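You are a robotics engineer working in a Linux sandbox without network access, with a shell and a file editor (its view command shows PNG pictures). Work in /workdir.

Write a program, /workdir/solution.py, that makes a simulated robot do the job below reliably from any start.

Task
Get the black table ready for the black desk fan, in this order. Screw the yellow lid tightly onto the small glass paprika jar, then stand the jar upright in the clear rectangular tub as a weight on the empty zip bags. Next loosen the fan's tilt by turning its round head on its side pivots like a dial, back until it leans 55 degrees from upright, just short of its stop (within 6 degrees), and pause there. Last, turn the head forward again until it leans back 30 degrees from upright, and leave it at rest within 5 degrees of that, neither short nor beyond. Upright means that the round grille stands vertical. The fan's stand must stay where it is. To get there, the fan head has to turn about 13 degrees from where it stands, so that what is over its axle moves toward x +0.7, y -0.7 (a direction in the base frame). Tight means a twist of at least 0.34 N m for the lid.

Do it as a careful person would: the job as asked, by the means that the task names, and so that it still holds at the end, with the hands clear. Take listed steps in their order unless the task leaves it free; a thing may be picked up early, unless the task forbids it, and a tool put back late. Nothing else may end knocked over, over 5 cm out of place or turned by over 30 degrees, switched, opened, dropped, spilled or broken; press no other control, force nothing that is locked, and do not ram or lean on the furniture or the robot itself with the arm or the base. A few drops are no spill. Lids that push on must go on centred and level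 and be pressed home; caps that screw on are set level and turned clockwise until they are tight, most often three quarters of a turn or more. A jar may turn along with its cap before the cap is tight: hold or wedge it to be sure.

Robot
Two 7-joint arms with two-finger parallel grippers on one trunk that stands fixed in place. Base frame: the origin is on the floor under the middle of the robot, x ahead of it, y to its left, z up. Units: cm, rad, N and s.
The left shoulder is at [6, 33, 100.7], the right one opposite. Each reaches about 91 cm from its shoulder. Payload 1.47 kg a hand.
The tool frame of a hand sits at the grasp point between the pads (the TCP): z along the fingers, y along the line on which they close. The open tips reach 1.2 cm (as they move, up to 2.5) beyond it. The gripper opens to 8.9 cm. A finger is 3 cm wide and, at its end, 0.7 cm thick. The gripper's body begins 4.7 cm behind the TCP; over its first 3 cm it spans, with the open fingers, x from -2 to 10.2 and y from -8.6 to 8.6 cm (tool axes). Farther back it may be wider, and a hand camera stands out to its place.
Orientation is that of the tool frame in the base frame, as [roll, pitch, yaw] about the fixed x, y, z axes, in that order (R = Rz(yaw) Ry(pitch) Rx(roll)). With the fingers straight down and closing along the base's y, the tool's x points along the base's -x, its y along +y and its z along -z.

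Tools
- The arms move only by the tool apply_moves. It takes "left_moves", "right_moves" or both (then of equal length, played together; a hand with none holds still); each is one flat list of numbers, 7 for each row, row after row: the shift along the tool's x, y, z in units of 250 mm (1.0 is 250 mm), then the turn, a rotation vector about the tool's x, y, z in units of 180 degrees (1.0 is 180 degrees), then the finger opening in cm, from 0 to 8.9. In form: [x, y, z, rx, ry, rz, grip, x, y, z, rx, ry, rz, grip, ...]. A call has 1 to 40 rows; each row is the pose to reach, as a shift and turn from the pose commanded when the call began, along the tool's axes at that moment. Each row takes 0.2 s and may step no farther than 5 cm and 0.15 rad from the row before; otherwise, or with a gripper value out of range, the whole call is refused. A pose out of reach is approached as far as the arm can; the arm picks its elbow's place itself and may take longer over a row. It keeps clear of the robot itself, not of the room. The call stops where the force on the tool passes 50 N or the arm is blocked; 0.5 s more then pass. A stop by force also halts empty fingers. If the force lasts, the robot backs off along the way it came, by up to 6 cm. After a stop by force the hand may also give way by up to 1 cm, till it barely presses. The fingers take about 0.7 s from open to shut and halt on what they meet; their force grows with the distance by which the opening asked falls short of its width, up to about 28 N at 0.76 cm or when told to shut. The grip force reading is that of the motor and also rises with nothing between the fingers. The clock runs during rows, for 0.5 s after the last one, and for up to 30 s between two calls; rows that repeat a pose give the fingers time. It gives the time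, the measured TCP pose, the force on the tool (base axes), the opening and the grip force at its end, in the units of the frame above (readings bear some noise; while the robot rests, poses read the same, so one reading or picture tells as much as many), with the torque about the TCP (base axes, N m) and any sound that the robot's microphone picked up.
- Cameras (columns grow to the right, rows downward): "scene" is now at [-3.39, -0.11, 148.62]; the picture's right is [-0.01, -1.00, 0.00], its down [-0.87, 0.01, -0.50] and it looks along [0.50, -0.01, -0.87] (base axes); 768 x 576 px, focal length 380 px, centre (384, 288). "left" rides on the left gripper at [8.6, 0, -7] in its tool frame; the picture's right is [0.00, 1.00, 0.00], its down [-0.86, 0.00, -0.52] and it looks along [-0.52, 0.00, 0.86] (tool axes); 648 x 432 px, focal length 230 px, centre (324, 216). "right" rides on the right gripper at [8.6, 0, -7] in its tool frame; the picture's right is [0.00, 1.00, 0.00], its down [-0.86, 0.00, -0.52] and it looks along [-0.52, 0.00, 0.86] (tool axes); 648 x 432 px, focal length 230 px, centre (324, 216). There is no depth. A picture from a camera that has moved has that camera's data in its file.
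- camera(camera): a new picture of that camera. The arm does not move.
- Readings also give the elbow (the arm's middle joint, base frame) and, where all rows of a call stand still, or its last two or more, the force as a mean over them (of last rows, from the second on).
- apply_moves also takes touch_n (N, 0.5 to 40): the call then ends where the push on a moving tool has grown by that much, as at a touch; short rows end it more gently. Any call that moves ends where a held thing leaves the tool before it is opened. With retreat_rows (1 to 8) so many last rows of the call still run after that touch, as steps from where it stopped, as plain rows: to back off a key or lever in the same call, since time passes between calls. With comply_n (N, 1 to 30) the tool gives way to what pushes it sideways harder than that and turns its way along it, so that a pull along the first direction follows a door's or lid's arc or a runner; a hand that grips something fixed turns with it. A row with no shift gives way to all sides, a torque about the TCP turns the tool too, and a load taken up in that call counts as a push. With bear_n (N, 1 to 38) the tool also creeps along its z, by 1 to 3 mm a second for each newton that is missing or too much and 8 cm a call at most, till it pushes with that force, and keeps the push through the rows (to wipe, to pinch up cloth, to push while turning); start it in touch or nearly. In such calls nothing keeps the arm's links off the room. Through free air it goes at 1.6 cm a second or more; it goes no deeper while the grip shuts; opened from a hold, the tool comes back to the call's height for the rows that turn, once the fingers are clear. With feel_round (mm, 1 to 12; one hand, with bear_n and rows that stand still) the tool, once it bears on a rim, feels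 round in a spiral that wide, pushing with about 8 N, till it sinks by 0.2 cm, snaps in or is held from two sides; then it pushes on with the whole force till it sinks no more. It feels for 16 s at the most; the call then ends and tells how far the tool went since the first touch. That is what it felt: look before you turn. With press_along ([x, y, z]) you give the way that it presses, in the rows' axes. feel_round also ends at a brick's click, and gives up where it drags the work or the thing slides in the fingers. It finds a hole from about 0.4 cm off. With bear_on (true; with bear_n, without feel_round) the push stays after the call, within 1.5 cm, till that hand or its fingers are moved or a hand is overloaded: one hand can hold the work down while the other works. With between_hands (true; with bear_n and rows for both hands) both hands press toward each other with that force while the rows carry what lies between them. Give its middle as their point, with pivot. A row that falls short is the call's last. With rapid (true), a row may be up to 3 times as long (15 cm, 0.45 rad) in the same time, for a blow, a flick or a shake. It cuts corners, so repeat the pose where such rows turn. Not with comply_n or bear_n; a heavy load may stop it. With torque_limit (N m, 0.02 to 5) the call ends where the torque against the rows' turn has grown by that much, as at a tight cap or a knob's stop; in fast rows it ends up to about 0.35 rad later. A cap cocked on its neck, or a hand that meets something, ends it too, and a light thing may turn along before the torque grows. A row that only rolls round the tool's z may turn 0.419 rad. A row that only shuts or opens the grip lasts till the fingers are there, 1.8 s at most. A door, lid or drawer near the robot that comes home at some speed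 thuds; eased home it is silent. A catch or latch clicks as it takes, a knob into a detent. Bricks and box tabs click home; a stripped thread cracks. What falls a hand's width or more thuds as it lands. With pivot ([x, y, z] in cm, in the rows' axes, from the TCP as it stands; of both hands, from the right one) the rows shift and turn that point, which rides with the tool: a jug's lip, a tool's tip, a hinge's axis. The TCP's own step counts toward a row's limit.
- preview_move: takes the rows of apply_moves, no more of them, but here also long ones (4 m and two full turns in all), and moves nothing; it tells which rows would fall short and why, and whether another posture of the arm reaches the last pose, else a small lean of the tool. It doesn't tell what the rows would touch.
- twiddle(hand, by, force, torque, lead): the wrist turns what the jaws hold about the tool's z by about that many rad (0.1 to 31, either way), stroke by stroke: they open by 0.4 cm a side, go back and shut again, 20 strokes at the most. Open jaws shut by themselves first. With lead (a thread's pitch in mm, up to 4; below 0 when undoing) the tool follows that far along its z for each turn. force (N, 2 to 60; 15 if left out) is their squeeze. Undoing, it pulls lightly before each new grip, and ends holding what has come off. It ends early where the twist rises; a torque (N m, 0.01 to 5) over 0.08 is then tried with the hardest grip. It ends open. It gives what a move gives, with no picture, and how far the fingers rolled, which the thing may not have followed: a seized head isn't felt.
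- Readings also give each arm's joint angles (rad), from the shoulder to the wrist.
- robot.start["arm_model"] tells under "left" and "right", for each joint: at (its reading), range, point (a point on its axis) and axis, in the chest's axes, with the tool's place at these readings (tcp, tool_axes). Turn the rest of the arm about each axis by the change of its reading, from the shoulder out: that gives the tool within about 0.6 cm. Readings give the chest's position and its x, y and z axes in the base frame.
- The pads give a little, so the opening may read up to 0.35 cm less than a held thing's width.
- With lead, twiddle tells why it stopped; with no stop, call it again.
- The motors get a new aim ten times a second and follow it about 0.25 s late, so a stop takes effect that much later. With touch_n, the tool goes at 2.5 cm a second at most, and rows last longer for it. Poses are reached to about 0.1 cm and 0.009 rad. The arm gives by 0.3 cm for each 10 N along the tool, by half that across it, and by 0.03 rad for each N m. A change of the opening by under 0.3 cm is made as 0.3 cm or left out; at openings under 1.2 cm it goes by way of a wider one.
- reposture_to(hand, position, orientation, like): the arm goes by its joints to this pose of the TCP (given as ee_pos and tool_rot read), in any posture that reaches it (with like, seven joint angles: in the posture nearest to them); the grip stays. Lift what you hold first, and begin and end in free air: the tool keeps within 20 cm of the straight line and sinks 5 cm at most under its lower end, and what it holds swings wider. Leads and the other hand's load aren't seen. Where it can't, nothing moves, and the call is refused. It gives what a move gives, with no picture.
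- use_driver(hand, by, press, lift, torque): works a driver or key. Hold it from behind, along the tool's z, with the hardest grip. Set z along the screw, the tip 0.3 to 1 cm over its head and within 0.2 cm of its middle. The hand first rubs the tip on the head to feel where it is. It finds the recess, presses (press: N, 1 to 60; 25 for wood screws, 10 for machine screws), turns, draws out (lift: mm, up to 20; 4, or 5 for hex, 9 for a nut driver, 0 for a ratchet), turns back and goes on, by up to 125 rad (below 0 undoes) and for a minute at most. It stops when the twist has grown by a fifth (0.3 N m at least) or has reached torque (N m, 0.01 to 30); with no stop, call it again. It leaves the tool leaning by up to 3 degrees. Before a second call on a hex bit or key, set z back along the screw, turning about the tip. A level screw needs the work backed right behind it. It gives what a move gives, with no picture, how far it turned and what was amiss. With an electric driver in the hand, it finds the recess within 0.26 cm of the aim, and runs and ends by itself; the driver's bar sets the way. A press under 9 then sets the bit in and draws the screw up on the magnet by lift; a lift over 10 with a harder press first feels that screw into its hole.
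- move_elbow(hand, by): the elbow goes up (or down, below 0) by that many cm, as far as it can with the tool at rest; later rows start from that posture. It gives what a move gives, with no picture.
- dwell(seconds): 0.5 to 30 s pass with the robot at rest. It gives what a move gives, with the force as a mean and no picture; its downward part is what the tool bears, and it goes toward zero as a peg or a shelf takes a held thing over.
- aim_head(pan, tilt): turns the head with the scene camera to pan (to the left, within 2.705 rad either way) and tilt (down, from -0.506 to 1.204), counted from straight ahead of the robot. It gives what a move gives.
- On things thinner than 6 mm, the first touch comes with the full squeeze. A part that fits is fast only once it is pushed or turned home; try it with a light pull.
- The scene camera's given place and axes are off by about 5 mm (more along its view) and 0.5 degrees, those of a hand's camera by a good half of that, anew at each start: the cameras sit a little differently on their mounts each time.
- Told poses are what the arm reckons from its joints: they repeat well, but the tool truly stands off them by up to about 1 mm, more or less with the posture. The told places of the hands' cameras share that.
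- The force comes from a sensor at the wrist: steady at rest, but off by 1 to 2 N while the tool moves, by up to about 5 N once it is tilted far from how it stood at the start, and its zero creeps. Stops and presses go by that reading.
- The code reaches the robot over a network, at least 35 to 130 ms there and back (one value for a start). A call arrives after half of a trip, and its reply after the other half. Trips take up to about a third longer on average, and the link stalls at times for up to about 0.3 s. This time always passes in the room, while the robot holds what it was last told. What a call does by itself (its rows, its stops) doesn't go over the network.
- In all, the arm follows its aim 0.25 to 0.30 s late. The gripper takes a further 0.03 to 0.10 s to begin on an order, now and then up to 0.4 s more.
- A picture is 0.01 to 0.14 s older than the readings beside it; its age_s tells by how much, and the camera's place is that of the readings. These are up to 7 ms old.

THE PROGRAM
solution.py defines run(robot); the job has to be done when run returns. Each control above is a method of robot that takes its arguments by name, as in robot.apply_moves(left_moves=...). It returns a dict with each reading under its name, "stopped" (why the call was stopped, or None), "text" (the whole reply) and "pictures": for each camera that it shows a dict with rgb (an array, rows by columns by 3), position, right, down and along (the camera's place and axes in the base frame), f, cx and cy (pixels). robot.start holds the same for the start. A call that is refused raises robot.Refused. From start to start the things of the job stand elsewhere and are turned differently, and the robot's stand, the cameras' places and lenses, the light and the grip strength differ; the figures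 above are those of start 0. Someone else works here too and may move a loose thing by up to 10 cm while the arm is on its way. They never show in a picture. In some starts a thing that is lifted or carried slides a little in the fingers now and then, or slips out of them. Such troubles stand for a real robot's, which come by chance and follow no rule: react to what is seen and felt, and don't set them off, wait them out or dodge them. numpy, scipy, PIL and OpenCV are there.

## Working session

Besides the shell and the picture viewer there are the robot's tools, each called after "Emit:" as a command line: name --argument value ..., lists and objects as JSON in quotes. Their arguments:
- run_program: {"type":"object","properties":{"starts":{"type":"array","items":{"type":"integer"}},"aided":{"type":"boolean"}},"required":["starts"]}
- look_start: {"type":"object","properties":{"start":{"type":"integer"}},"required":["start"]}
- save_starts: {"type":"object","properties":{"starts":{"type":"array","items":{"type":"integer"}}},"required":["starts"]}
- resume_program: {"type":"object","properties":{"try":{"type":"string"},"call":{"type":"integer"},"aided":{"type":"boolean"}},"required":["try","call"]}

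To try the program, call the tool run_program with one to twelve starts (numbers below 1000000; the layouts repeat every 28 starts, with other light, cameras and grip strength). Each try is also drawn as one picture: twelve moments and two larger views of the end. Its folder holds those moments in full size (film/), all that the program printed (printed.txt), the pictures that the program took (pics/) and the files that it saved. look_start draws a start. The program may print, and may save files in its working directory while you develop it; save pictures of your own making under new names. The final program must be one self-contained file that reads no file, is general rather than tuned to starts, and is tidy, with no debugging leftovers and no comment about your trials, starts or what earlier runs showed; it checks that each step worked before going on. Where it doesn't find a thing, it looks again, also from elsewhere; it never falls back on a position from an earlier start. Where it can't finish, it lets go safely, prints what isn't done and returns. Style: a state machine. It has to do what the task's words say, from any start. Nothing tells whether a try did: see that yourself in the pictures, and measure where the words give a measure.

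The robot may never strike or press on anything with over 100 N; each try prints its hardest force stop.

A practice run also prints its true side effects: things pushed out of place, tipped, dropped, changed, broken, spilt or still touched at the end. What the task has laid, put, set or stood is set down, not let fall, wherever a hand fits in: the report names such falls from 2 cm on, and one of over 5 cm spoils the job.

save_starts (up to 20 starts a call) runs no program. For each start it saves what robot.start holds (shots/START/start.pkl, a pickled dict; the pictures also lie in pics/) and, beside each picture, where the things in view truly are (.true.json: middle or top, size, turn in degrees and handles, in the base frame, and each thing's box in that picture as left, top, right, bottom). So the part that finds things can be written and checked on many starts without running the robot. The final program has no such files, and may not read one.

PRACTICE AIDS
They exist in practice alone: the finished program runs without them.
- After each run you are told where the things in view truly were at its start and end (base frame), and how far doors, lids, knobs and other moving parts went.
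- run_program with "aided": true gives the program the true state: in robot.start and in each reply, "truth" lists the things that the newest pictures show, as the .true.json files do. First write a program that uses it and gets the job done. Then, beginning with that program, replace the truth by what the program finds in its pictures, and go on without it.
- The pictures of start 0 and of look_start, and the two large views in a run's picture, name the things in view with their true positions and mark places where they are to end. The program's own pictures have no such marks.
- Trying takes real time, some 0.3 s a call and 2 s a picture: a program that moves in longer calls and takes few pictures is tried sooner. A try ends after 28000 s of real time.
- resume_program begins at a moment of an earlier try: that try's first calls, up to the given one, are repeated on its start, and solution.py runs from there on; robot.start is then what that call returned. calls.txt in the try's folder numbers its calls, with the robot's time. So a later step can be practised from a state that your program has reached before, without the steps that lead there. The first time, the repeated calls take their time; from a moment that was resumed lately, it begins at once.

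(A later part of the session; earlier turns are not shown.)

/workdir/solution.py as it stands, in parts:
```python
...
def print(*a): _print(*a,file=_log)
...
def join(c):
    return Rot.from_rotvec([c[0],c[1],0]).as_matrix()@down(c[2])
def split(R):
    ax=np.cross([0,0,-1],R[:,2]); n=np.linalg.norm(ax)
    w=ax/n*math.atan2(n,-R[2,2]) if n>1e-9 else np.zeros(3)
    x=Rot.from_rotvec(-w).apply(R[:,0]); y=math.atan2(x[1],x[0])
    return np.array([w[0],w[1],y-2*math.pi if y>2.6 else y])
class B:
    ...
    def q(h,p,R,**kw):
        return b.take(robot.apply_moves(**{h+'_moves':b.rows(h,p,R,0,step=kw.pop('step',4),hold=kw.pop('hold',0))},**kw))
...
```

```bash
mkdir -p /workdir/src && cd /workdir/src && cat > 00_head.py <<'E'
"""Screw the lid onto the paprika jar, stand the jar in the tub, work the fan's tilt.

Lengths are in cm, angles in rad, forces in N, all in the robot's base frame.
"""
import math
from dataclasses import dataclass, replace

import cv2
import numpy as np
from scipy.optimize import least_squares
from scipy.spatial.transform import Rotation

UP = np.array([0.0, 0.0, 1.0])

# The things of the job.
TABLE_Z = 72.0
LID_RADIUS, LID_HEIGHT = 1.95, 1.8
JAR_RADIUS, JAR_HEIGHT, CAPPED_HEIGHT = 2.15, 10.0, 10.4
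TUB_LENGTH, TUB_WIDTH, TUB_HEIGHT = 25.6, 14.5, 6.4
FAN_RADIUS, FAN_AXLE_HEIGHT = 8.8, 10.6

# What is asked.
BACK_TILT, FINAL_TILT = math.radians(55), math.radians(30)
TIGHT_TORQUE = 0.34

# The robot.
SHOULDER = {"left": np.array([6.0, 33.0, 100.7]), "right": np.array([6.0, -33.0, 100.7])}
WIDE_OPEN = 8.9
FINGERTIP = 2.4


class Setback(Exception):
    """A step did not work out."""


# ---------------------------------------------------------------- geometry

def unit(v):
    v = np.asarray(v, float)
    return v / np.linalg.norm(v)


def heading(angle):
    return np.array([math.cos(angle), math.sin(angle), 0.0])


def azimuth(v):
    return math.atan2(v[1], v[0])


def level_distance(p, q):
    return math.hypot(p[0] - q[0], p[1] - q[1])


def at_height(p, z):
    return np.array([p[0], p[1], z], float)


def frame(z, x):
    """Tool axes with the fingers along z and the camera as nearly as can be toward x."""
    z = unit(z)
    x = unit(x - z * np.dot(x, z))
    return np.column_stack([x, np.cross(z, x), z])


def down(yaw):
    """Fingers straight down, the camera on the side that yaw points to."""
    return frame(-UP, heading(yaw))


def to_lean_and_yaw(axes):
    """Tool axes as a lean from straight down and a yaw within the wrist's range."""
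    normal = np.cross(-UP, axes[:, 2])
    size = np.linalg.norm(normal)
    lean = normal / size * math.atan2(size, -axes[2, 2]) if size > 1e-9 else np.zeros(3)
    yaw = azimuth(Rotation.from_rotvec(-lean).apply(axes[:, 0]))
    return np.array([lean[0], lean[1], yaw - math.tau if yaw > 2.6 else yaw])


def from_lean_and_yaw(c):
    return Rotation.from_rotvec([c[0], c[1], 0]).as_matrix() @ down(c[2])


def circle(centre, radius, u=(1, 0, 0), v=(0, 1, 0), count=36):
    t = np.linspace(0, math.tau, count, endpoint=False)[:, None]
    return centre + radius * (np.cos(t) * u + np.sin(t) * v)


@dataclass
class Fan:
    """The fan: middle of its axle, the way that it leans back to, and how far."""
    pivot: np.ndarray
    yaw: float
    tilt: float

    @property
    def back(self):
        return heading(self.yaw)

    @property
    def axle(self):
        return heading(self.yaw + math.pi / 2)

    @property
    def top(self):
        return self.back * math.sin(self.tilt) + UP * math.cos(self.tilt)

    @property
    def front(self):
        return UP * math.sin(self.tilt) - self.back * math.cos(self.tilt)

    def point(self, up, out):
        return self.pivot + self.top * up + self.front * out

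    def ring(self, radius, out, count=36):
        return circle(self.point(0, out), radius, self.axle, self.top, count)

    def outline(self):
        rings = [(FAN_RADIUS, 0), (7.7, 2), (5, 2.8), (2.5, 3), (7.7, -2.3), (3, -7)]
        posts = [self.pivot + self.axle * side - UP * drop - self.back * drop * 0.22
                 for side in (-10.3, 10.3) for drop in range(-1, 11)]
        return np.vstack([self.ring(*r) for r in rings] + posts)


@dataclass
class Tub:
    """The tub: middle of its foot and the way of its long sides."""
    middle: np.ndarray
    yaw: float

    def outline(self):
        along, across = heading(self.yaw) * TUB_LENGTH / 2, heading(self.yaw + math.pi / 2) * TUB_WIDTH / 2
        t = np.linspace(-1, 1, 20)[:, None]
        sides = [along * t + across * s for s in (-1, 1)] + [across * t + along * s for s in (-1, 1)]
        return np.vstack(sides) + self.middle + UP * TUB_HEIGHT


def jar_outline(foot):
    return np.vstack([circle(foot + UP * h, JAR_RADIUS, count=16) for h in np.linspace(1, JAR_HEIGHT, 7)])


def clearance(position, axes, opening, points):
    """Least distance from the hand, taken as a few boxes in tool axes, to the points."""
    half = opening / 2
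    boxes = [((-1.5, -half - 1.6, -2.5), (1.5, half + 1.6, FINGERTIP)),
             ((-2.0, -half / 2 - 6.3, -9.0), (2.0, half / 2 + 6.3, -2.5)),
             ((0.0, -4.5, -11.0), (10.2, 4.5, -4.7)),
             ((-4.5, -4.5, -25.0), (4.5, 4.5, -8.0))]
    local = (points - position) @ axes
    least = math.inf
    for low, high in boxes:
        beyond = np.maximum(np.array(low) - local, local - np.array(high))
        gap = np.linalg.norm(np.maximum(beyond, 0), axis=1) + np.minimum(beyond.max(axis=1), 0)
        least = min(least, gap.min())
    return least
E
cat > 20_body.py <<'E'


# ---------------------------------------------------------------- the robot

class Body:
    """Moves and readings of the robot, in terms of poses in the base frame."""

    def __init__(self, robot):
        self.robot = robot
        self.reading = robot.start
        self.opening = {hand: WIDE_OPEN for hand in SHOULDER}

    def do(self, control, **arguments):
        try:
            self.reading = getattr(self.robot, control)(**arguments)
        except self.robot.Refused as refusal:
            raise Setback(f"{control} was refused: {refusal}") from None
        return self.reading

    def position(self, hand):
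        return np.array(self.reading[hand + "_ee_pos"], float)

    def axes(self, hand):
        return Rotation.from_euler("xyz", self.reading[hand + "_tool_rot"]).as_matrix()

    def force(self, hand):
        return np.array(self.reading[hand + "_wrist_force"], float)

    def twist(self, hand):
        return self.reading[hand + "_moment"][2]

    def width(self, hand):
        return self.reading[hand + "_gripper_width"]

    def rows(self, hand, steps, **options):
        """Play rows of (shift in cm, turn in rad), both in tool axes; tells why they stopped."""
        moves = []
        for shift, turn in steps:
            moves += [*np.divide(shift, 25), *np.divide(turn, math.pi), self.opening[hand]]
        return self.do("apply_moves", **{hand + "_moves": [float(v) for v in moves]}, **options)["stopped"]

    def hold_still(self, hand, count=1, **options):
        return self.rows(hand, [(np.zeros(3), np.zeros(3))] * count, **options)

    def set_grip(self, hand, opening):
        self.opening[hand] = opening
        self.hold_still(hand)
        return self.width(hand)

    def glide(self, hand, position, axes=None, step=4.0, settle=0, **options):
        """Go straight to a pose; tells why the move stopped, or None."""
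        axes = self.axes(hand) if axes is None else axes
        for _ in range(6):
            here, now = self.position(hand), self.axes(hand)
            start = to_lean_and_yaw(now)
            change = to_lean_and_yaw(axes) - start
            count = max(1, math.ceil(np.linalg.norm(position - here) / step),
                        math.ceil((abs(change[2]) + np.linalg.norm(change[:2])) / 0.13))
            shares = [k / count for k in range(1, count + 1)] + [1.0] * settle
            last_part = len(shares) <= 36
            steps = [(now.T @ (position - here) * s,
                      Rotation.from_matrix(now.T @ from_lean_and_yaw(start + change * s)).as_rotvec())
                     for s in (shares if last_part else shares[:24])]
            stopped = self.rows(hand, steps, **options)
            if stopped or last_part:
                break
        return stopped

    def move(self, hand, position, axes=None, within=0.6, **options):
        """Go straight to a pose through free air and make sure that the hand got there."""
        axes = self.axes(hand) if axes is None else axes
        for _ in range(3):
            stopped = self.glide(hand, position, axes, **options)
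            if stopped:
                raise Setback(f"the {hand} hand was stopped: {stopped}")
            turned = Rotation.from_matrix(axes.T @ self.axes(hand)).magnitude()
            if np.linalg.norm(self.position(hand) - position) < within and turned < within / 15 + 0.01:
                return
        raise Setback(f"the {hand} hand does not reach {np.round(position, 1)}")

    def rise(self, hand, z):
        if self.position(hand)[2] < z - 0.5:
            self.glide(hand, at_height(self.position(hand), z))

    def reposture(self, hand, position, axes, like):
        orientation = Rotation.from_matrix(axes).as_euler("xyz")
        reply = self.do("reposture_to", hand=hand, position=[float(v) for v in position],
                        orientation=[float(v) for v in orientation], like=like)
        if reply["stopped"]:
            raise Setback(f"the {hand} arm was stopped: {reply['stopped']}")

    def picture(self, camera):
        return View(self.do("camera", camera=camera)["pictures"][camera], camera)

    def look(self, hand, target, direction, distance, yaw):
        """A picture of the target, seen along the direction and clear of the hand's own fingers."""
        in_tool = frame([-math.sin(0.36), 0, math.cos(0.36)], heading(0))
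        axes = frame(direction, heading(yaw)) @ in_tool.T
        position = target - unit(direction) * distance - axes @ np.array([8.6, 0, -7])
        self.move(hand, position, axes, within=3.0, settle=1)
        return self.picture(hand)
E
cat > 10_vis.py <<'E'


# ---------------------------------------------------------------- seeing

class View:
    def __init__(self, picture, camera):
        self.picture, self.camera = picture, camera
E
cat > 30_job.py <<'E'


# ---------------------------------------------------------------- the job

TRAVEL_Z = 103.0
PARKED = {"left": (np.array([34.0, 30.0, 110.0]), -0.5), "right": (np.array([40.0, -38.0, 106.0]), -0.5)}
POSTURE = {"left": [0.1, -0.4, 0.0, 2.1, 0.0, 1.4, 0.0], "right": [-0.1, -0.4, 0.0, 2.1, 0.0, 1.4, 0.0]}
SIDE_GRIP_POSTURE = [0.5, 0.8, 0.6, 2.1, -2.4, 1.4, 2.5]
WRIST_YAWS = np.arange(-3.1, 2.15, 0.1)


class Job:
    """The state machine. Each state is a method that returns the next one."""

    def __init__(self, robot):
        self.body = Body(robot)
        self.lid = self.jar = self.tub = self.fan = None
        self.side = 0.0

    def run(self):
        state = self.survey
        while state:
            note('STATE', state.__name__)
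            state = state()

    def park(self, hand):
        self.body.rise(hand, TRAVEL_Z)
        position, yaw = PARKED[hand]
        self.body.opening[hand] = WIDE_OPEN
        self.body.reposture(hand, position, down(yaw), POSTURE[hand])

    def survey(self):
        body = self.body
        for hand in SHOULDER:
            self.park(hand)
        body.do("aim_head", pan=-0.1, tilt=1.0)
        views = [body.picture("scene"), body.picture("left")]
        views.append(body.look("right", np.array([45.0, -15, TABLE_Z]), [0.1, 0.35, -1], 38, -1.8))
        views.append(body.look("right", np.array([45.0, -15, TABLE_Z]), [0.55, 0.0, -1], 40, -2.9))
        self.lid, self.jar, self.tub, self.fan = find_lid(views), find_jar(views), find_tub(views), find_fan(views)
        return self.pick_lid

    def pick_lid(self):
        body = self.body
        body.opening["right"] = 6.0
        for _ in range(4):
            around = np.vstack([jar_outline(self.jar), self.fan.outline(), self.tub.outline()])
            grasp = self.lid + UP * 2.65
            yaw = max(WRIST_YAWS, key=lambda y: min(clearance(grasp, down(y), 6.0, around), 3.0) - 0.05 * abs(y + 0.5))
            note('lid yaw', yaw, clearance(grasp, down(yaw), 6.0, around))
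            views = []
            for turn in sorted((-2.4, -0.5, 1.4), key=lambda y: -abs(y - yaw)):
                body.move("right", self.lid + UP * 18, down(turn), settle=1)
                views.append(body.picture("right"))
            seen = find_lid(views)
            if level_distance(seen, self.lid) > 2:
                self.lid = seen
                continue
            self.lid = seen
            body.move("right", self.lid + UP * 18, down(yaw))
            body.move("right", self.lid + UP * 8, settle=1)
            seen = find_lid([body.picture("right")])
            if level_distance(seen, self.lid) > 0.5:
                self.lid = seen
                body.rise("right", TABLE_Z + 18)
                continue
            body.glide("right", self.lid + UP * 2.65, touch_n=4)
            body.picture("right")
            body.set_grip("right", 0)
            body.picture("right")
            body.move("right", self.lid + UP * 21)
            return self.hold_jar

    def side_grip(self, foot, side):
        along = heading(side) * math.cos(0.26) - UP * math.sin(0.26)
        return foot + UP * 3.5 - along * 0.8, frame(along, UP)

    def hold_jar(self):
        body = self.body
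        for _ in range(4):
            views = []
            for turn in (-2.4, 1.4, -0.5):
                body.move("right", self.jar + UP * 21, down(turn), settle=1)
                views.append(body.picture("right"))
            self.jar = find_jar(views)
            around = np.vstack([self.fan.outline(), self.tub.outline()])
            straight = azimuth(self.jar - SHOULDER["left"])

            def room(side):
                position, axes = self.side_grip(self.jar, side)
                return min(clearance(position - axes[:, 2] * back, axes, 7.0, around) for back in (0, 4, 8))
            self.side = max(straight + np.arange(0.45, 1.06, 0.05), key=lambda s: min(room(s), 3) - 0.2 * abs(s - straight - 0.55))
            note('side', self.side, self.side - straight, room(self.side))
            position, axes = self.side_grip(self.jar, self.side)
            along = axes[:, 2]
            body.move("right", at_height(self.jar + heading(self.side - 1.2) * 16, TRAVEL_Z), down(self.side))
            body.opening["left"] = 7.0
            body.reposture("left", position - along * 10 + UP * 15, axes, SIDE_GRIP_POSTURE)
            body.picture("left")
            body.move("left", position - along * 6, axes, settle=1)
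            seen = find_jar([body.picture("left"), body.picture("right")])
            if level_distance(seen, self.jar) > 0.8:
                self.jar = seen
                body.move("left", position - along * 10 + UP * 15, axes)
                self.park("left")
                continue
            body.move("left", position, axes, step=1.5, within=0.15)
            body.picture("left")
            body.set_grip("left", 0)
            body.picture("left")
            return self.seat_lid

    def seat_lid(self):
        body = self.body
        body.move("right", self.jar + UP * 21, down(self.side + 0.6), settle=1)
        body.picture("right")
        body.move("right", self.jar + UP * 13.4, within=0.15, settle=1)
        body.picture("right"), body.picture("left")
        body.hold_still("right", 3, bear_n=10, feel_round=4)
        note(body.reading["text"][:400])
        body.picture("left")
        return self.screw_lid

    def screw_lid(self):
        body = self.body
        over = body.position("right")
        for stroke in range(10):
            stopped = body.rows("right", [(np.zeros(3), UP * 0.1 * k) for k in range(1, 13)], bear_n=8, torque_limit=0.25)
            body.picture("left")
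            if stopped:
                break
            body.set_grip("right", 4.8)
            body.move("right", at_height(over, TABLE_Z + 11.4), down(self.side + 0.6))
            body.set_grip("right", 0)
        body.set_grip("right", 4.8)
        body.move("right", at_height(over, TABLE_Z + 10.7), down(self.side + 0.5))
        rest = body.twist("right")
        body.set_grip("right", 0)
        for _ in range(36):
            body.rows("right", [(np.zeros(3), UP * 0.025)])
            if body.twist("right") - rest > 0.55:
                break
        body.set_grip("right", 5.8)
        body.rise("right", TABLE_Z + 21)
        body.set_grip("left", 7.0)
        along = body.axes("left")[:, 2]
        body.move("left", body.position("left") - along * 7)
        body.move("left", body.position("left") - along * 3 + UP * 15)
        self.jar = at_height(over, TABLE_Z)
        body.move("right", at_height(self.jar + heading(self.side - 1.2) * 16, TRAVEL_Z))
        self.park("left")
        return self.pick_jar

    def pick_jar(self):
        body = self.body
        views = [body.picture("scene"), body.picture("left")]
        self.tub = find_tub(views)
        for _ in range(4):
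            body.opening["right"] = 6.5
            yaw = -0.5
            body.move("right", self.jar + UP * 21, down(yaw), settle=1)
            body.picture("right")
            body.move("right", self.jar + UP * 14, settle=1)
            seen = find_jar([body.picture("right")])
            if level_distance(seen, self.jar) > 0.5:
                self.jar = seen
                body.rise("right", TABLE_Z + 21)
                continue
            body.glide("right", self.jar + UP * 6.6, touch_n=4)
            body.set_grip("right", 0)
            body.picture("right")
            body.move("right", self.jar + UP * 15)
            body.picture("right")
            return self.place_jar

    def place_jar(self):
        body = self.body
        for _ in range(4):
            goal = self.tub.middle
            body.move("right", goal + UP * 15, down(self.tub.yaw), step=2.5, settle=1, within=2)
            seen = find_tub([body.picture("right"), body.picture("scene"), body.picture("left")])
            moved = level_distance(seen.middle, self.tub.middle)
            self.tub = seen
            if moved < 1.5:
                break
        body.glide("right", goal + UP * 8.5)
        body.glide("right", goal + UP * 5, touch_n=3, step=0.2)
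        body.set_grip("right", 6.5)
        body.rise("right", TABLE_Z + 21)
        body.picture("right")
        self.park("right")
        body.picture("scene"), body.picture("left")
        return self.tilt_back

    def fan_views(self):
        body, fan = self.body, self.fan
        body.opening["right"] = WIDE_OPEN
        views = [body.picture("scene")]
        views.append(body.look("right", fan.pivot, fan.axle * 0.8 + fan.back * 0.3 - UP * 0.8, 27, fan.yaw - 1.7))
        views.append(body.look("right", fan.pivot, fan.axle * 0.1 + fan.back * 0.1 - UP, 25, fan.yaw - 1.57))
        views.append(body.look("right", fan.pivot, fan.back * 0.8 + fan.axle * 0.1 - UP * 0.8, 27, fan.yaw - 2.0))
        body.rise("right", TRAVEL_Z)
        return views

    def push_head(self, hand, axes, up, out, target, foot):
        body, fan = self.body, self.fan
        sense = math.copysign(1, target - fan.tilt)
        reach = axes[:, 2] * FINGERTIP
        contact = fan.point(up, out)
        line = unit(at_height(fan.pivot + fan.back * foot, TABLE_Z) - contact)
        body.opening[hand] = 0
        body.move(hand, contact - reach - axes[:, 2] * 14, axes)
        body.move(hand, contact - reach - line * 2, axes)
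        body.do("dwell", seconds=0.5)
        free = body.force(hand)
        body.glide(hand, contact - reach + line * 1.5, axes, step=0.15, touch_n=2)
        for _ in range(30):
            tip = body.position(hand) + reach - fan.pivot
            tip -= fan.axle * (tip @ fan.axle)
            push = free - body.force(hand)
            radial = unit(tip)
            tangent = np.cross(fan.axle, radial) * sense
            line = unit(fan.back * foot - UP * FAN_AXLE_HEIGHT - tip)
            wanted = max(push @ tangent, 3) * (line @ radial) / (line @ tangent)
            ease = np.clip((wanted - push @ radial) / 60, -0.15, 0.15)
            tilt = math.atan2(tip @ fan.back, tip[2]) + math.asin(out / np.linalg.norm(tip)) * math.copysign(1, up) + (math.pi if up < 0 else 0)
            left = (target - tilt) * sense * np.linalg.norm(tip)
            note('push', round(math.degrees(tilt), 1), np.round(push, 1), truth('fan head')['now'])
            if left < 0.05:
                break
            body.glide(hand, body.position(hand) + tangent * min(0.3, left) + radial * ease, axes, settle=2)
        body.glide(hand, body.position(hand) - line * 3, axes)
        body.move(hand, body.position(hand) - axes[:, 2] * 14, axes)

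    def tilt_back(self):
        body = self.body
        self.fan = fan = find_fan(self.fan_views())
        axes = frame(heading(azimuth(fan.pivot - SHOULDER["right"])) * 0.15 - UP, fan.axle)
        self.push_head("right", axes, 8.4, 0.68, BACK_TILT, 7.5)
        body.do("dwell", seconds=4)
        return self.tilt_forward

    def tilt_forward(self):
        body = self.body
        self.fan = fan = find_fan(self.fan_views())
        along = fan.axle * math.sin(0.52) - UP * math.cos(0.52)
        axes = frame(along, fan.back)
        stop = at_height(fan.pivot + fan.axle * 2.5 + fan.back * 13.4, TABLE_Z + 1.2) - along * FINGERTIP
        body.opening["right"] = 0
        body.move("right", stop + fan.back * 3 + UP * 24, axes)
        body.move("right", stop + fan.back * 1.5 + UP * 4)
        body.glide("right", stop + fan.back * 1.5, step=0.5, touch_n=4)
        body.glide("right", stop, step=0.2)
        self.push_head("left", frame(fan.back * math.sin(0.6) - UP * math.cos(0.6), fan.axle), -6.5, 2.25, FINAL_TILT, 0.5)
        body.move("right", stop + fan.back * 1.5)
        body.move("right", stop + fan.back * 3 + UP * 24)
        self.park("left")
        self.fan = find_fan(self.fan_views())
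        self.park("right")


def run(robot):
    Job(robot).run()
E
cat > 90_dev.py <<'E'


# ---- dev shim
import pickle, inspect, time as _time
_log = open('log.txt', 'w', buffering=1)
_T = {}
_PICS = []
def note(*a): print(*a, file=_log)
def truth(n): return _T.get(n, {'now': None})
class _Spy:
    def __init__(s, r):
        s.r, s.start, s.Refused, s.n, s.last = r, r.start, r.Refused, 0, {}
        s.see(r.start)
    def see(s, r):
        for t in r.get('truth') or []:
            _T[t['name']] = t
        for k in ('lid', 'paprika jar', 'clear tub', 'fan head'):
            if k in _T:
                t = _T[k]; v = (t['centre'], t.get('tilt'), t.get('yaw', t.get('now')))
                if s.last.get(k) != v: note('      T', k, *v)
                s.last[k] = v
    def __getattr__(s, name):
        def f(**kw):
            r = getattr(s.r, name)(**kw); s.n += 1
            st = [x.function for x in inspect.stack(0)[2:8] if x.function not in ('run', 'do', 'rows', 'glide', '<module>', '_job_run')]
            h = 'left' if 'left_moves' in kw or kw.get('hand') == 'left' or kw.get('camera') == 'left' else 'right'
            if name == 'camera':
                c = kw['camera']; nm = '%03d_%s_%s' % (s.n, st[1] if len(st) > 1 and st[1] != 'look' else st[2], c)
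                note(s.n, 'pic', nm)
                p = r['pictures'][c]
                d = {'pic': {k: np.array(v) for k, v in p.items() if k != 'rgb'}, 'png': cv2.imencode('.png', p['rgb'])[1], 'truth': r.get('truth'), 'known': dict(_T),
                     'read': {k: v for k, v in r.items() if k.startswith(('left', 'right'))}}
                pickle.dump(d, open(nm + '.pkl', 'wb'))
            else:
                opt = {k: v for k, v in kw.items() if not k.endswith('_moves') and k not in ('like', 'hand', 'position', 'orientation')}
                note(s.n, '/'.join(st[:2]), h[0], opt or '', r[h + '_ee_pos'], 'yaw %.2f' % to_lean_and_yaw(Rotation.from_euler('xyz', r[h + '_tool_rot']).as_matrix())[2], 'F', r[h + '_wrist_force'], 'Mz', r[h + '_moment'][2], 'w', r[h + '_gripper_width'], ('STOP ' + r['stopped'][:150]) if r['stopped'] else '',
                     *[l for l in r['text'].split('\n') if 'sound' in l.lower() or 'heard' in l.lower()])
            s.see(r)
            return r
        return f
_job_run = run
def run(robot):
    try:
        _job_run(_Spy(robot))
    except Exception:
        import traceback; note(traceback.format_exc()); print(traceback.format_exc()[-300:])
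    note('cpu', _time.process_time())
E
cat > 95_truth.py <<'E'
def find_lid(v): return at_height(_T['lid']['centre'], TABLE_Z)
def find_jar(v): return at_height(_T['paprika jar']['centre'], TABLE_Z)
def find_tub(v):
    t = _T['clear tub']; return Tub(at_height(t['centre'], TABLE_Z), (math.radians(t['yaw'])) % math.pi - math.pi / 2)
def find_fan(v):
    t = _T['fan head']; return Fan(np.array(t['pivot']), azimuth(t['axis']) - math.pi / 2, math.radians(t['now']))
E
cd /workdir && cat src/00_head.py src/10_vis.py src/20_body.py src/30_job.py src/90_dev.py src/95_truth.py > solution.py && python -c "import ast;ast.parse(open('solution.py').read())"
```

```text
(no output)
```

Emit:
run_program --starts '[0]' --aided true

```text
start 0: the program ran to its end; ended at 8 s after 5 calls; force stops 0; side effects: none; picture: runs/013_start0/film.png
truly, at the start (base frame, cm): paprika jar middle [44.4, -13.2, 77.0], turned -164.0 degrees; clear tub middle [41.1, 11.7, 75.2], turned 106.0 degrees; fan head middle [62.9, -24.3, 82.2], turned to 42.0 degrees (shut 0.0, open 60.0); fan rotor middle [62.7, -24.1, 82.5], turned to -0.0 degrees (shut 0.0, open 360.0); zip bag middle [37.8, 9.3, 72.5]; zip bag middle [41.4, 10.5, 72.7]; zip bag middle [37.1, 8.8, 72.4]; zip bag middle [41.5, 11.9, 72.6]; lid middle [40.0, -23.0, 72.9], turned -90.0 degrees; zip bag middle [43.9, 13.1, 72.5]; clear cup middle [62.7, 3.6, 79.5], turned -90.0 degrees; zip bag middle [46.1, 12.0, 72.6]; zip bag middle [45.4, -3.7, 72.1]; zip bag middle [46.1, 12.4, 72.4]; box front flap middle [66.2, 25.1, 92.7], turned to -0.0 degrees (shut 0.0, open 170.0); glove pack middle [68.3, 25.3, 92.2], its own corners [[59.0, 29.7, 86.6], [61.9, 17.1, 86.6], [81.7, 21.7, 93.1], [78.7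, 34.4, 93.1]], 84% lying open
truly, at the end (base frame, cm): paprika jar middle [44.4, -13.2, 77.0], turned -164.0 degrees; clear tub middle [41.1, 11.7, 75.2], turned 106.0 degrees; fan head middle [62.9, -24.3, 82.2], turned to 42.0 degrees (shut 0.0, open 60.0); snack bag middle [41.6, 53.0, 94.4], turned 88.0 degrees; snack bag middle [41.3, 55.3, 89.5], turned -34.0 degrees; snack bag middle [46.5, 57.7, 93.1], turned -115.0 degrees; pink bowl middle [38.8, 37.0, 76.4], turned -90.0 degrees; fan rotor middle [62.7, -24.1, 82.5], turned to -0.0 degrees (shut 0.0, open 360.0); snack bag middle [35.4, 61.6, 92.8], turned -65.0 degrees; snack bag middle [37.0, 56.0, 86.3], turned 144.0 degrees; lid middle [40.0, -23.0, 72.9], turned -90.0 degrees; macaroni puff middle [34.0, 30.8, 73.1], turned -28.0 degrees; macaroni puff middle [35.7, 31.4, 73.2], turned 67.0 degrees; macaroni puff middle [35.2, 29.7, 73.1], turned -65.0 degrees; box front flap middle [66.2, 25.1, 92.7], turned to -0.0 degrees (shut 0.0, open 170.0); macaroni puff middle [36.9, 30.5, 73.2], turned 86.0 degrees
truly, parts that move: fan head turns from 0 (shut) to 60 (open) degrees: 42 at the start, 42 to 42 on the way, 42 at the end; fan rotor turns from 0 (shut) to 360 (open) degrees: -0 at the start, -0 to -0 on the way, -0 at the end; box front flap turns from 0 (shut) to 170 (open) degrees: -0 at the start, -0 to -0 on the way, -0 at the end
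olution.py", line 216, in glide
    here, now = self.position(hand), self.axes(hand)
                ~~~~~~~~~~~~~^^^^^^
  File "solution.py", line 183, in position
    return np.array(self.reading[hand + "_ee_pos"], float)
                    ~~~~~~~~~~~~^^^^^^^^^^^^^^^^^^
KeyError: 'right_ee_pos'
```

```bash
cd /workdir && python - <<'E'
import re
s=open('src/20_body.py').read()
s=s.replace('return View(self.do("camera", camera=camera)["pictures"][camera], camera)','return View(self.robot.camera(camera=camera)["pictures"][camera], camera)')
open('src/20_body.py','w').write(s)
s=open('src/90_dev.py').read()
s=s.replace("'read': {k: v for k, v in r.items() if k.startswith(('left', 'right'))}}","'read': {k: v for k, v in s.read.items() if k.startswith(('left', 'right'))}}")
s=s.replace("            else:\n                opt","            else:\n                s.read = r\n                opt").replace("        s.see(r.start)\n","        s.see(r.start); s.read = r.start\n")
open('src/90_dev.py','w').write(s)
E
cat > build.sh <<'E'
#!/bin/bash
cd /workdir
case $1 in
 truth) cat src/00_head.py src/10_vis.py src/20_body.py src/30_job.py src/90_dev.py src/95_truth.py > solution.py;;
 dev) cat src/00_head.py src/10_vis.py src/20_body.py src/30_job.py src/90_dev.py > solution.py;;
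 final) cat src/00_head.py src/10_vis.py src/20_body.py src/30_job.py | grep -v '^ *note(' > solution.py;;
esac
python -c "import ast;ast.parse(open('solution.py').read())"
E
chmod +x build.sh; ./build.sh truth
```

```text
(no output)
```

Emit:
run_program --starts '[0]' --aided true

```text
start 0: the program ran to its end; ended at 293 s after 183 calls; force stops 0; side effects: none; picture: runs/014_start0/film.png
truly, at the start (base frame, cm): paprika jar middle [44.4, -13.2, 77.0], turned -164.0 degrees; clear tub middle [41.1, 11.7, 75.2], turned 106.0 degrees; fan head middle [62.9, -24.3, 82.2], turned to 42.0 degrees (shut 0.0, open 60.0); fan rotor middle [62.7, -24.1, 82.5], turned to -0.0 degrees (shut 0.0, open 360.0); zip bag middle [37.8, 9.3, 72.5]; zip bag middle [41.4, 10.5, 72.7]; zip bag middle [37.1, 8.8, 72.4]; zip bag middle [41.5, 11.9, 72.6]; lid middle [40.0, -23.0, 72.9], turned -90.0 degrees; zip bag middle [43.9, 13.1, 72.5]; clear cup middle [62.7, 3.6, 79.5], turned -90.0 degrees; zip bag middle [46.1, 12.0, 72.6]; zip bag middle [45.4, -3.7, 72.1]; zip bag middle [46.1, 12.4, 72.4]; box front flap middle [66.2, 25.1, 92.7], turned to -0.0 degrees (shut 0.0, open 170.0); glove pack middle [68.3, 25.3, 92.2], its own corners [[59.0, 29.7, 86.6], [61.9, 17.1, 86.6], [81.7, 21.7, 93.1], [78.7, 34.4, 93.1]], 84% lying open
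truly, at the end (base frame, cm): paprika jar middle [41.0, 11.7, 77.6], turned -131.0 degrees; clear tub middle [41.1, 11.7, 75.2], turned 106.0 degrees; fan head middle [63.0, -24.4, 82.3], turned to 28.6 degrees (shut 0.0, open 60.0); snack bag middle [41.6, 53.0, 94.4], turned 88.0 degrees; snack bag middle [41.3, 55.3, 89.5], turned -34.0 degrees; lid middle [41.0, 11.7, 82.1], turned 157.0 degrees; snack bag middle [46.5, 57.7, 93.1], turned -115.0 degrees; fan rotor middle [62.7, -24.1, 82.5], turned to -0.0 degrees (shut 0.0, open 360.0); pink bowl middle [38.8, 37.0, 76.4], turned -90.0 degrees; snack bag middle [35.4, 61.6, 92.8], turned -65.0 degrees; snack bag middle [37.0, 56.0, 86.3], turned 144.0 degrees; box front flap middle [66.2, 25.1, 92.7], turned to -0.0 degrees (shut 0.0, open 170.0); macaroni puff middle [34.0, 30.8, 73.1], turned -28.0 degrees; macaroni puff middle [35.7, 31.4, 73.2], turned 67.0 degrees; macaroni puff middle [35.2, 29.7, 73.1], turned -65.0 degrees; macaroni puff middle [36.9, 30.5, 73.2], turned 86.0 degrees
truly, parts that move: fan head turns from 0 (shut) to 60 (open) degrees: 42 at the start, 28.6 to 53.7 on the way, 28.6 at the end; fan rotor turns from 0 (shut) to 360 (open) degrees: -0 at the start, -0 to -0 on the way, -0 at the end; box front flap turns from 0 (shut) to 170 (open) degrees: -0 at the start, -0 to -0 on the way, -0 at the end; fan switch slides from 0 (shut) to 14 (open) mm: 0 at the start, 0 to 0 on the way, 0 at the end
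```

```bash
cd /workdir && grep -v ' pic ' runs/014_start0/log.txt | sed -n '22,135p' | grep -v '      T' | cut -c1-210
```

```text
STATE hold_jar
24 move/hold_jar r  [44.5, -13.28, 93.04] yaw -2.40 F [-0.3, -0.1, -0.2] Mz 0.0 w 3.88 
26 move/hold_jar r  [44.34, -13.17, 92.95] yaw 1.39 F [0.0, 0.2, 0.3] Mz 0.0 w 3.88 
28 move/hold_jar r  [44.4, -13.19, 93.02] yaw -0.50 F [0.2, 0.0, -0.3] Mz 0.0 w 3.88 
side -0.17733682227966951 0.7 3.7266379563296965
30 move/hold_jar r  [47.55, -28.98, 103.03] yaw -0.17 F [-0.1, 0.1, -0.1] Mz 0.0 w 3.88 
31 reposture/hold_jar l  [34.09, -11.4, 93.26] yaw -0.18 F [1.5, -1.7, 3.0] Mz 0.2 w 8.88 
33 move/hold_jar l  [38.01, -12.03, 77.2] yaw -0.18 F [1.6, -2.0, 2.9] Mz 0.24 w 7.0 
36 move/hold_jar l  [43.57, -13.04, 75.76] yaw -0.17 F [1.5, -1.8, 2.9] Mz 0.21 w 7.0 
38 hold_still/set_grip l  [43.64, -13.1, 75.75] yaw -0.17 F [1.6, -1.0, 3.4] Mz 0.21 w 4.28 
STATE seat_lid
40 move/seat_lid r  [44.28, -13.16, 92.99] yaw 0.43 F [-0.2, -0.3, 0.2] Mz 0.0 w 3.88 
42 move/seat_lid r  [44.45, -13.26, 85.37] yaw 0.42 F [0.0, -0.1, 0.0] Mz 0.0 w 3.88 
45 hold_still/seat_lid r {'bear_n': 10, 'feel_round': 4} [44.41, -13.2, 83.53] yaw 0.45 F [-0.5, 0.2, 9.4] Mz -0.05 w 3.88 
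t: 88.2
left_ee_pos: [43.58, -13.04, 75.75]
left_tool_rot: [3.142, -1.312, -0.178]
left_wrist_force: [0.1, -0.9, 3.2]
left_mean force: [0.84, -1.55, 3.14]
left_moment: [0.27, 0.54, 0.31]
left_gripper_width: 4.24
left_grip_force: 27.9
left_joint angles: [0.607, 0.88, 0.607, 2.075, -2.269, 1.477, 2.628]
left_elbow: [25.11, 16.09, 116.0]
right_ee_pos: [44.41, -13.2, 83.53]
right_tool_rot: [-3.14, -0.
STATE screw_lid
47 screw_lid r {'bear_n': 8, 'torque_limit': 0.25} [44.4, -13.17, 83.44] yaw -0.77 F [1.2, 0.7, 6.8] Mz 0.04 w 3.88 
49 hold_still/set_grip r  [44.47, -13.2, 83.55] yaw -0.77 F [-0.2, 0.1, 0.0] Mz 0.0 w 4.76 
50 move/screw_lid r  [44.17, -13.35, 82.85] yaw 0.42 F [-0.1, 0.1, -0.1] Mz 0.0 w 4.76 
51 move/screw_lid r  [44.36, -13.15, 83.39] yaw 0.42 F [0.0, -0.4, 0.6] Mz -0.01 w 4.76 
52 hold_still/set_grip r  [44.41, -13.2, 83.46] yaw 0.43 F [0.2, -1.2, 0.5] Mz -0.03 w 3.92 
53 screw_lid r {'bear_n': 8, 'torque_limit': 0.25} [44.44, -13.07, 83.36] yaw -0.78 F [-2.1, -0.7, 8.3] Mz 0.04 w 3.92 
55 hold_still/set_grip r  [44.42, -13.06, 83.38] yaw -0.77 F [-0.2, -0.1, 0.2] Mz 0.0 w 4.8 
56 move/screw_lid r  [44.36, -13.29, 83.05] yaw 0.42 F [-0.1, -0.1, 0.0] Mz 0.0 w 4.8 
57 hold_still/set_grip r  [44.36, -13.26, 83.05] yaw 0.42 F [0.0, 0.0, 0.2] Mz 0.0 w 3.88 
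58 screw_lid r {'bear_n': 8, 'torque_limit': 0.25} [44.39, -13.09, 82.95] yaw -0.78 F [-2.3, 1.8, 7.3] Mz 0.04 w 3.88 
60 hold_still/set_grip r  [44.41, -13.07, 82.97] yaw -0.78 F [0.0, -0.4, -0.1] Mz 0.0 w 4.8 
61 move/screw_lid r  [44.39, -13.47, 82.99] yaw 0.42 F [-0.4, 0.0, 0.2] Mz 0.0 w 4.8 
62 hold_still/set_grip r  [44.32, -13.4, 83.06] yaw 0.42 F [-0.8, 2.4, 0.8] Mz 0.0 w 3.84 
63 screw_lid r {'bear_n': 8, 'torque_limit': 0.25} [44.36, -13.19, 82.97] yaw -0.41 F [0.4, 1.2, 0.2] Mz -0.34 w 3.84 STOP stopped in row 10 (right hand): the torque grew by the amount asked; the commanded pose
65 hold_still/set_grip r  [44.36, -13.19, 82.97] yaw -0.40 F [-0.1, -0.2, 0.2] Mz 0.0 w 4.76 
66 move/screw_lid r  [44.41, -13.15, 82.69] yaw 0.32 F [0.2, 0.1, 0.0] Mz 0.0 w 4.76 
67 hold_still/set_grip r  [44.45, -13.22, 82.69] yaw 0.32 F [-0.3, -2.5, 0.7] Mz 0.01 w 3.88 
68 screw_lid r  [44.44, -13.24, 82.68] yaw 0.31 F [0.0, -1.8, 0.4] Mz 0.31 w 3.88 
69 screw_lid r  [44.44, -13.26, 82.68] yaw 0.28 F [0.0, -1.6, 0.4] Mz 0.36 w 3.88 
70 screw_lid r  [44.45, -13.23, 82.68] yaw 0.26 F [-0.4, -3.0, 0.8] Mz 0.4 w 3.88 
71 screw_lid r  [44.44, -13.25, 82.68] yaw 0.24 F [0.0, -1.9, 0.3] Mz 0.43 w 3.88 
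72 screw_lid r  [44.45, -13.23, 82.68] yaw 0.21 F [-0.2, -2.9, 0.7] Mz 0.46 w 3.88 
73 screw_lid r  [44.44, -13.25, 82.68] yaw 0.19 F [-0.2, -1.8, 0.3] Mz 0.5 w 3.88 
74 screw_lid r  [44.43, -13.2, 82.68] yaw 0.16 F [-0.7, -1.3, 0.2] Mz 0.26 w 3.88 
75 screw_lid r  [44.41, -13.27, 82.68] yaw 0.14 F [-1.3, -1.6, 0.2] Mz 0.48 w 3.88 
76 screw_lid r  [44.38, -13.26, 82.68] yaw 0.11 F [-1.6, -0.7, 0.4] Mz 0.3 w 3.88 
77 screw_lid r  [44.34, -13.26, 82.69] yaw 0.09 F [-1.8, -0.7, 0.3] Mz 0.37 w 3.88 
78 screw_lid r  [44.36, -13.25, 82.69] yaw 0.06 F [-2.7, -0.2, 0.8] Mz 0.31 w 3.88 
79 screw_lid r  [44.39, -13.27, 82.69] yaw 0.03 F [-1.4, -1.1, 0.2] Mz 0.32 w 3.88 
```

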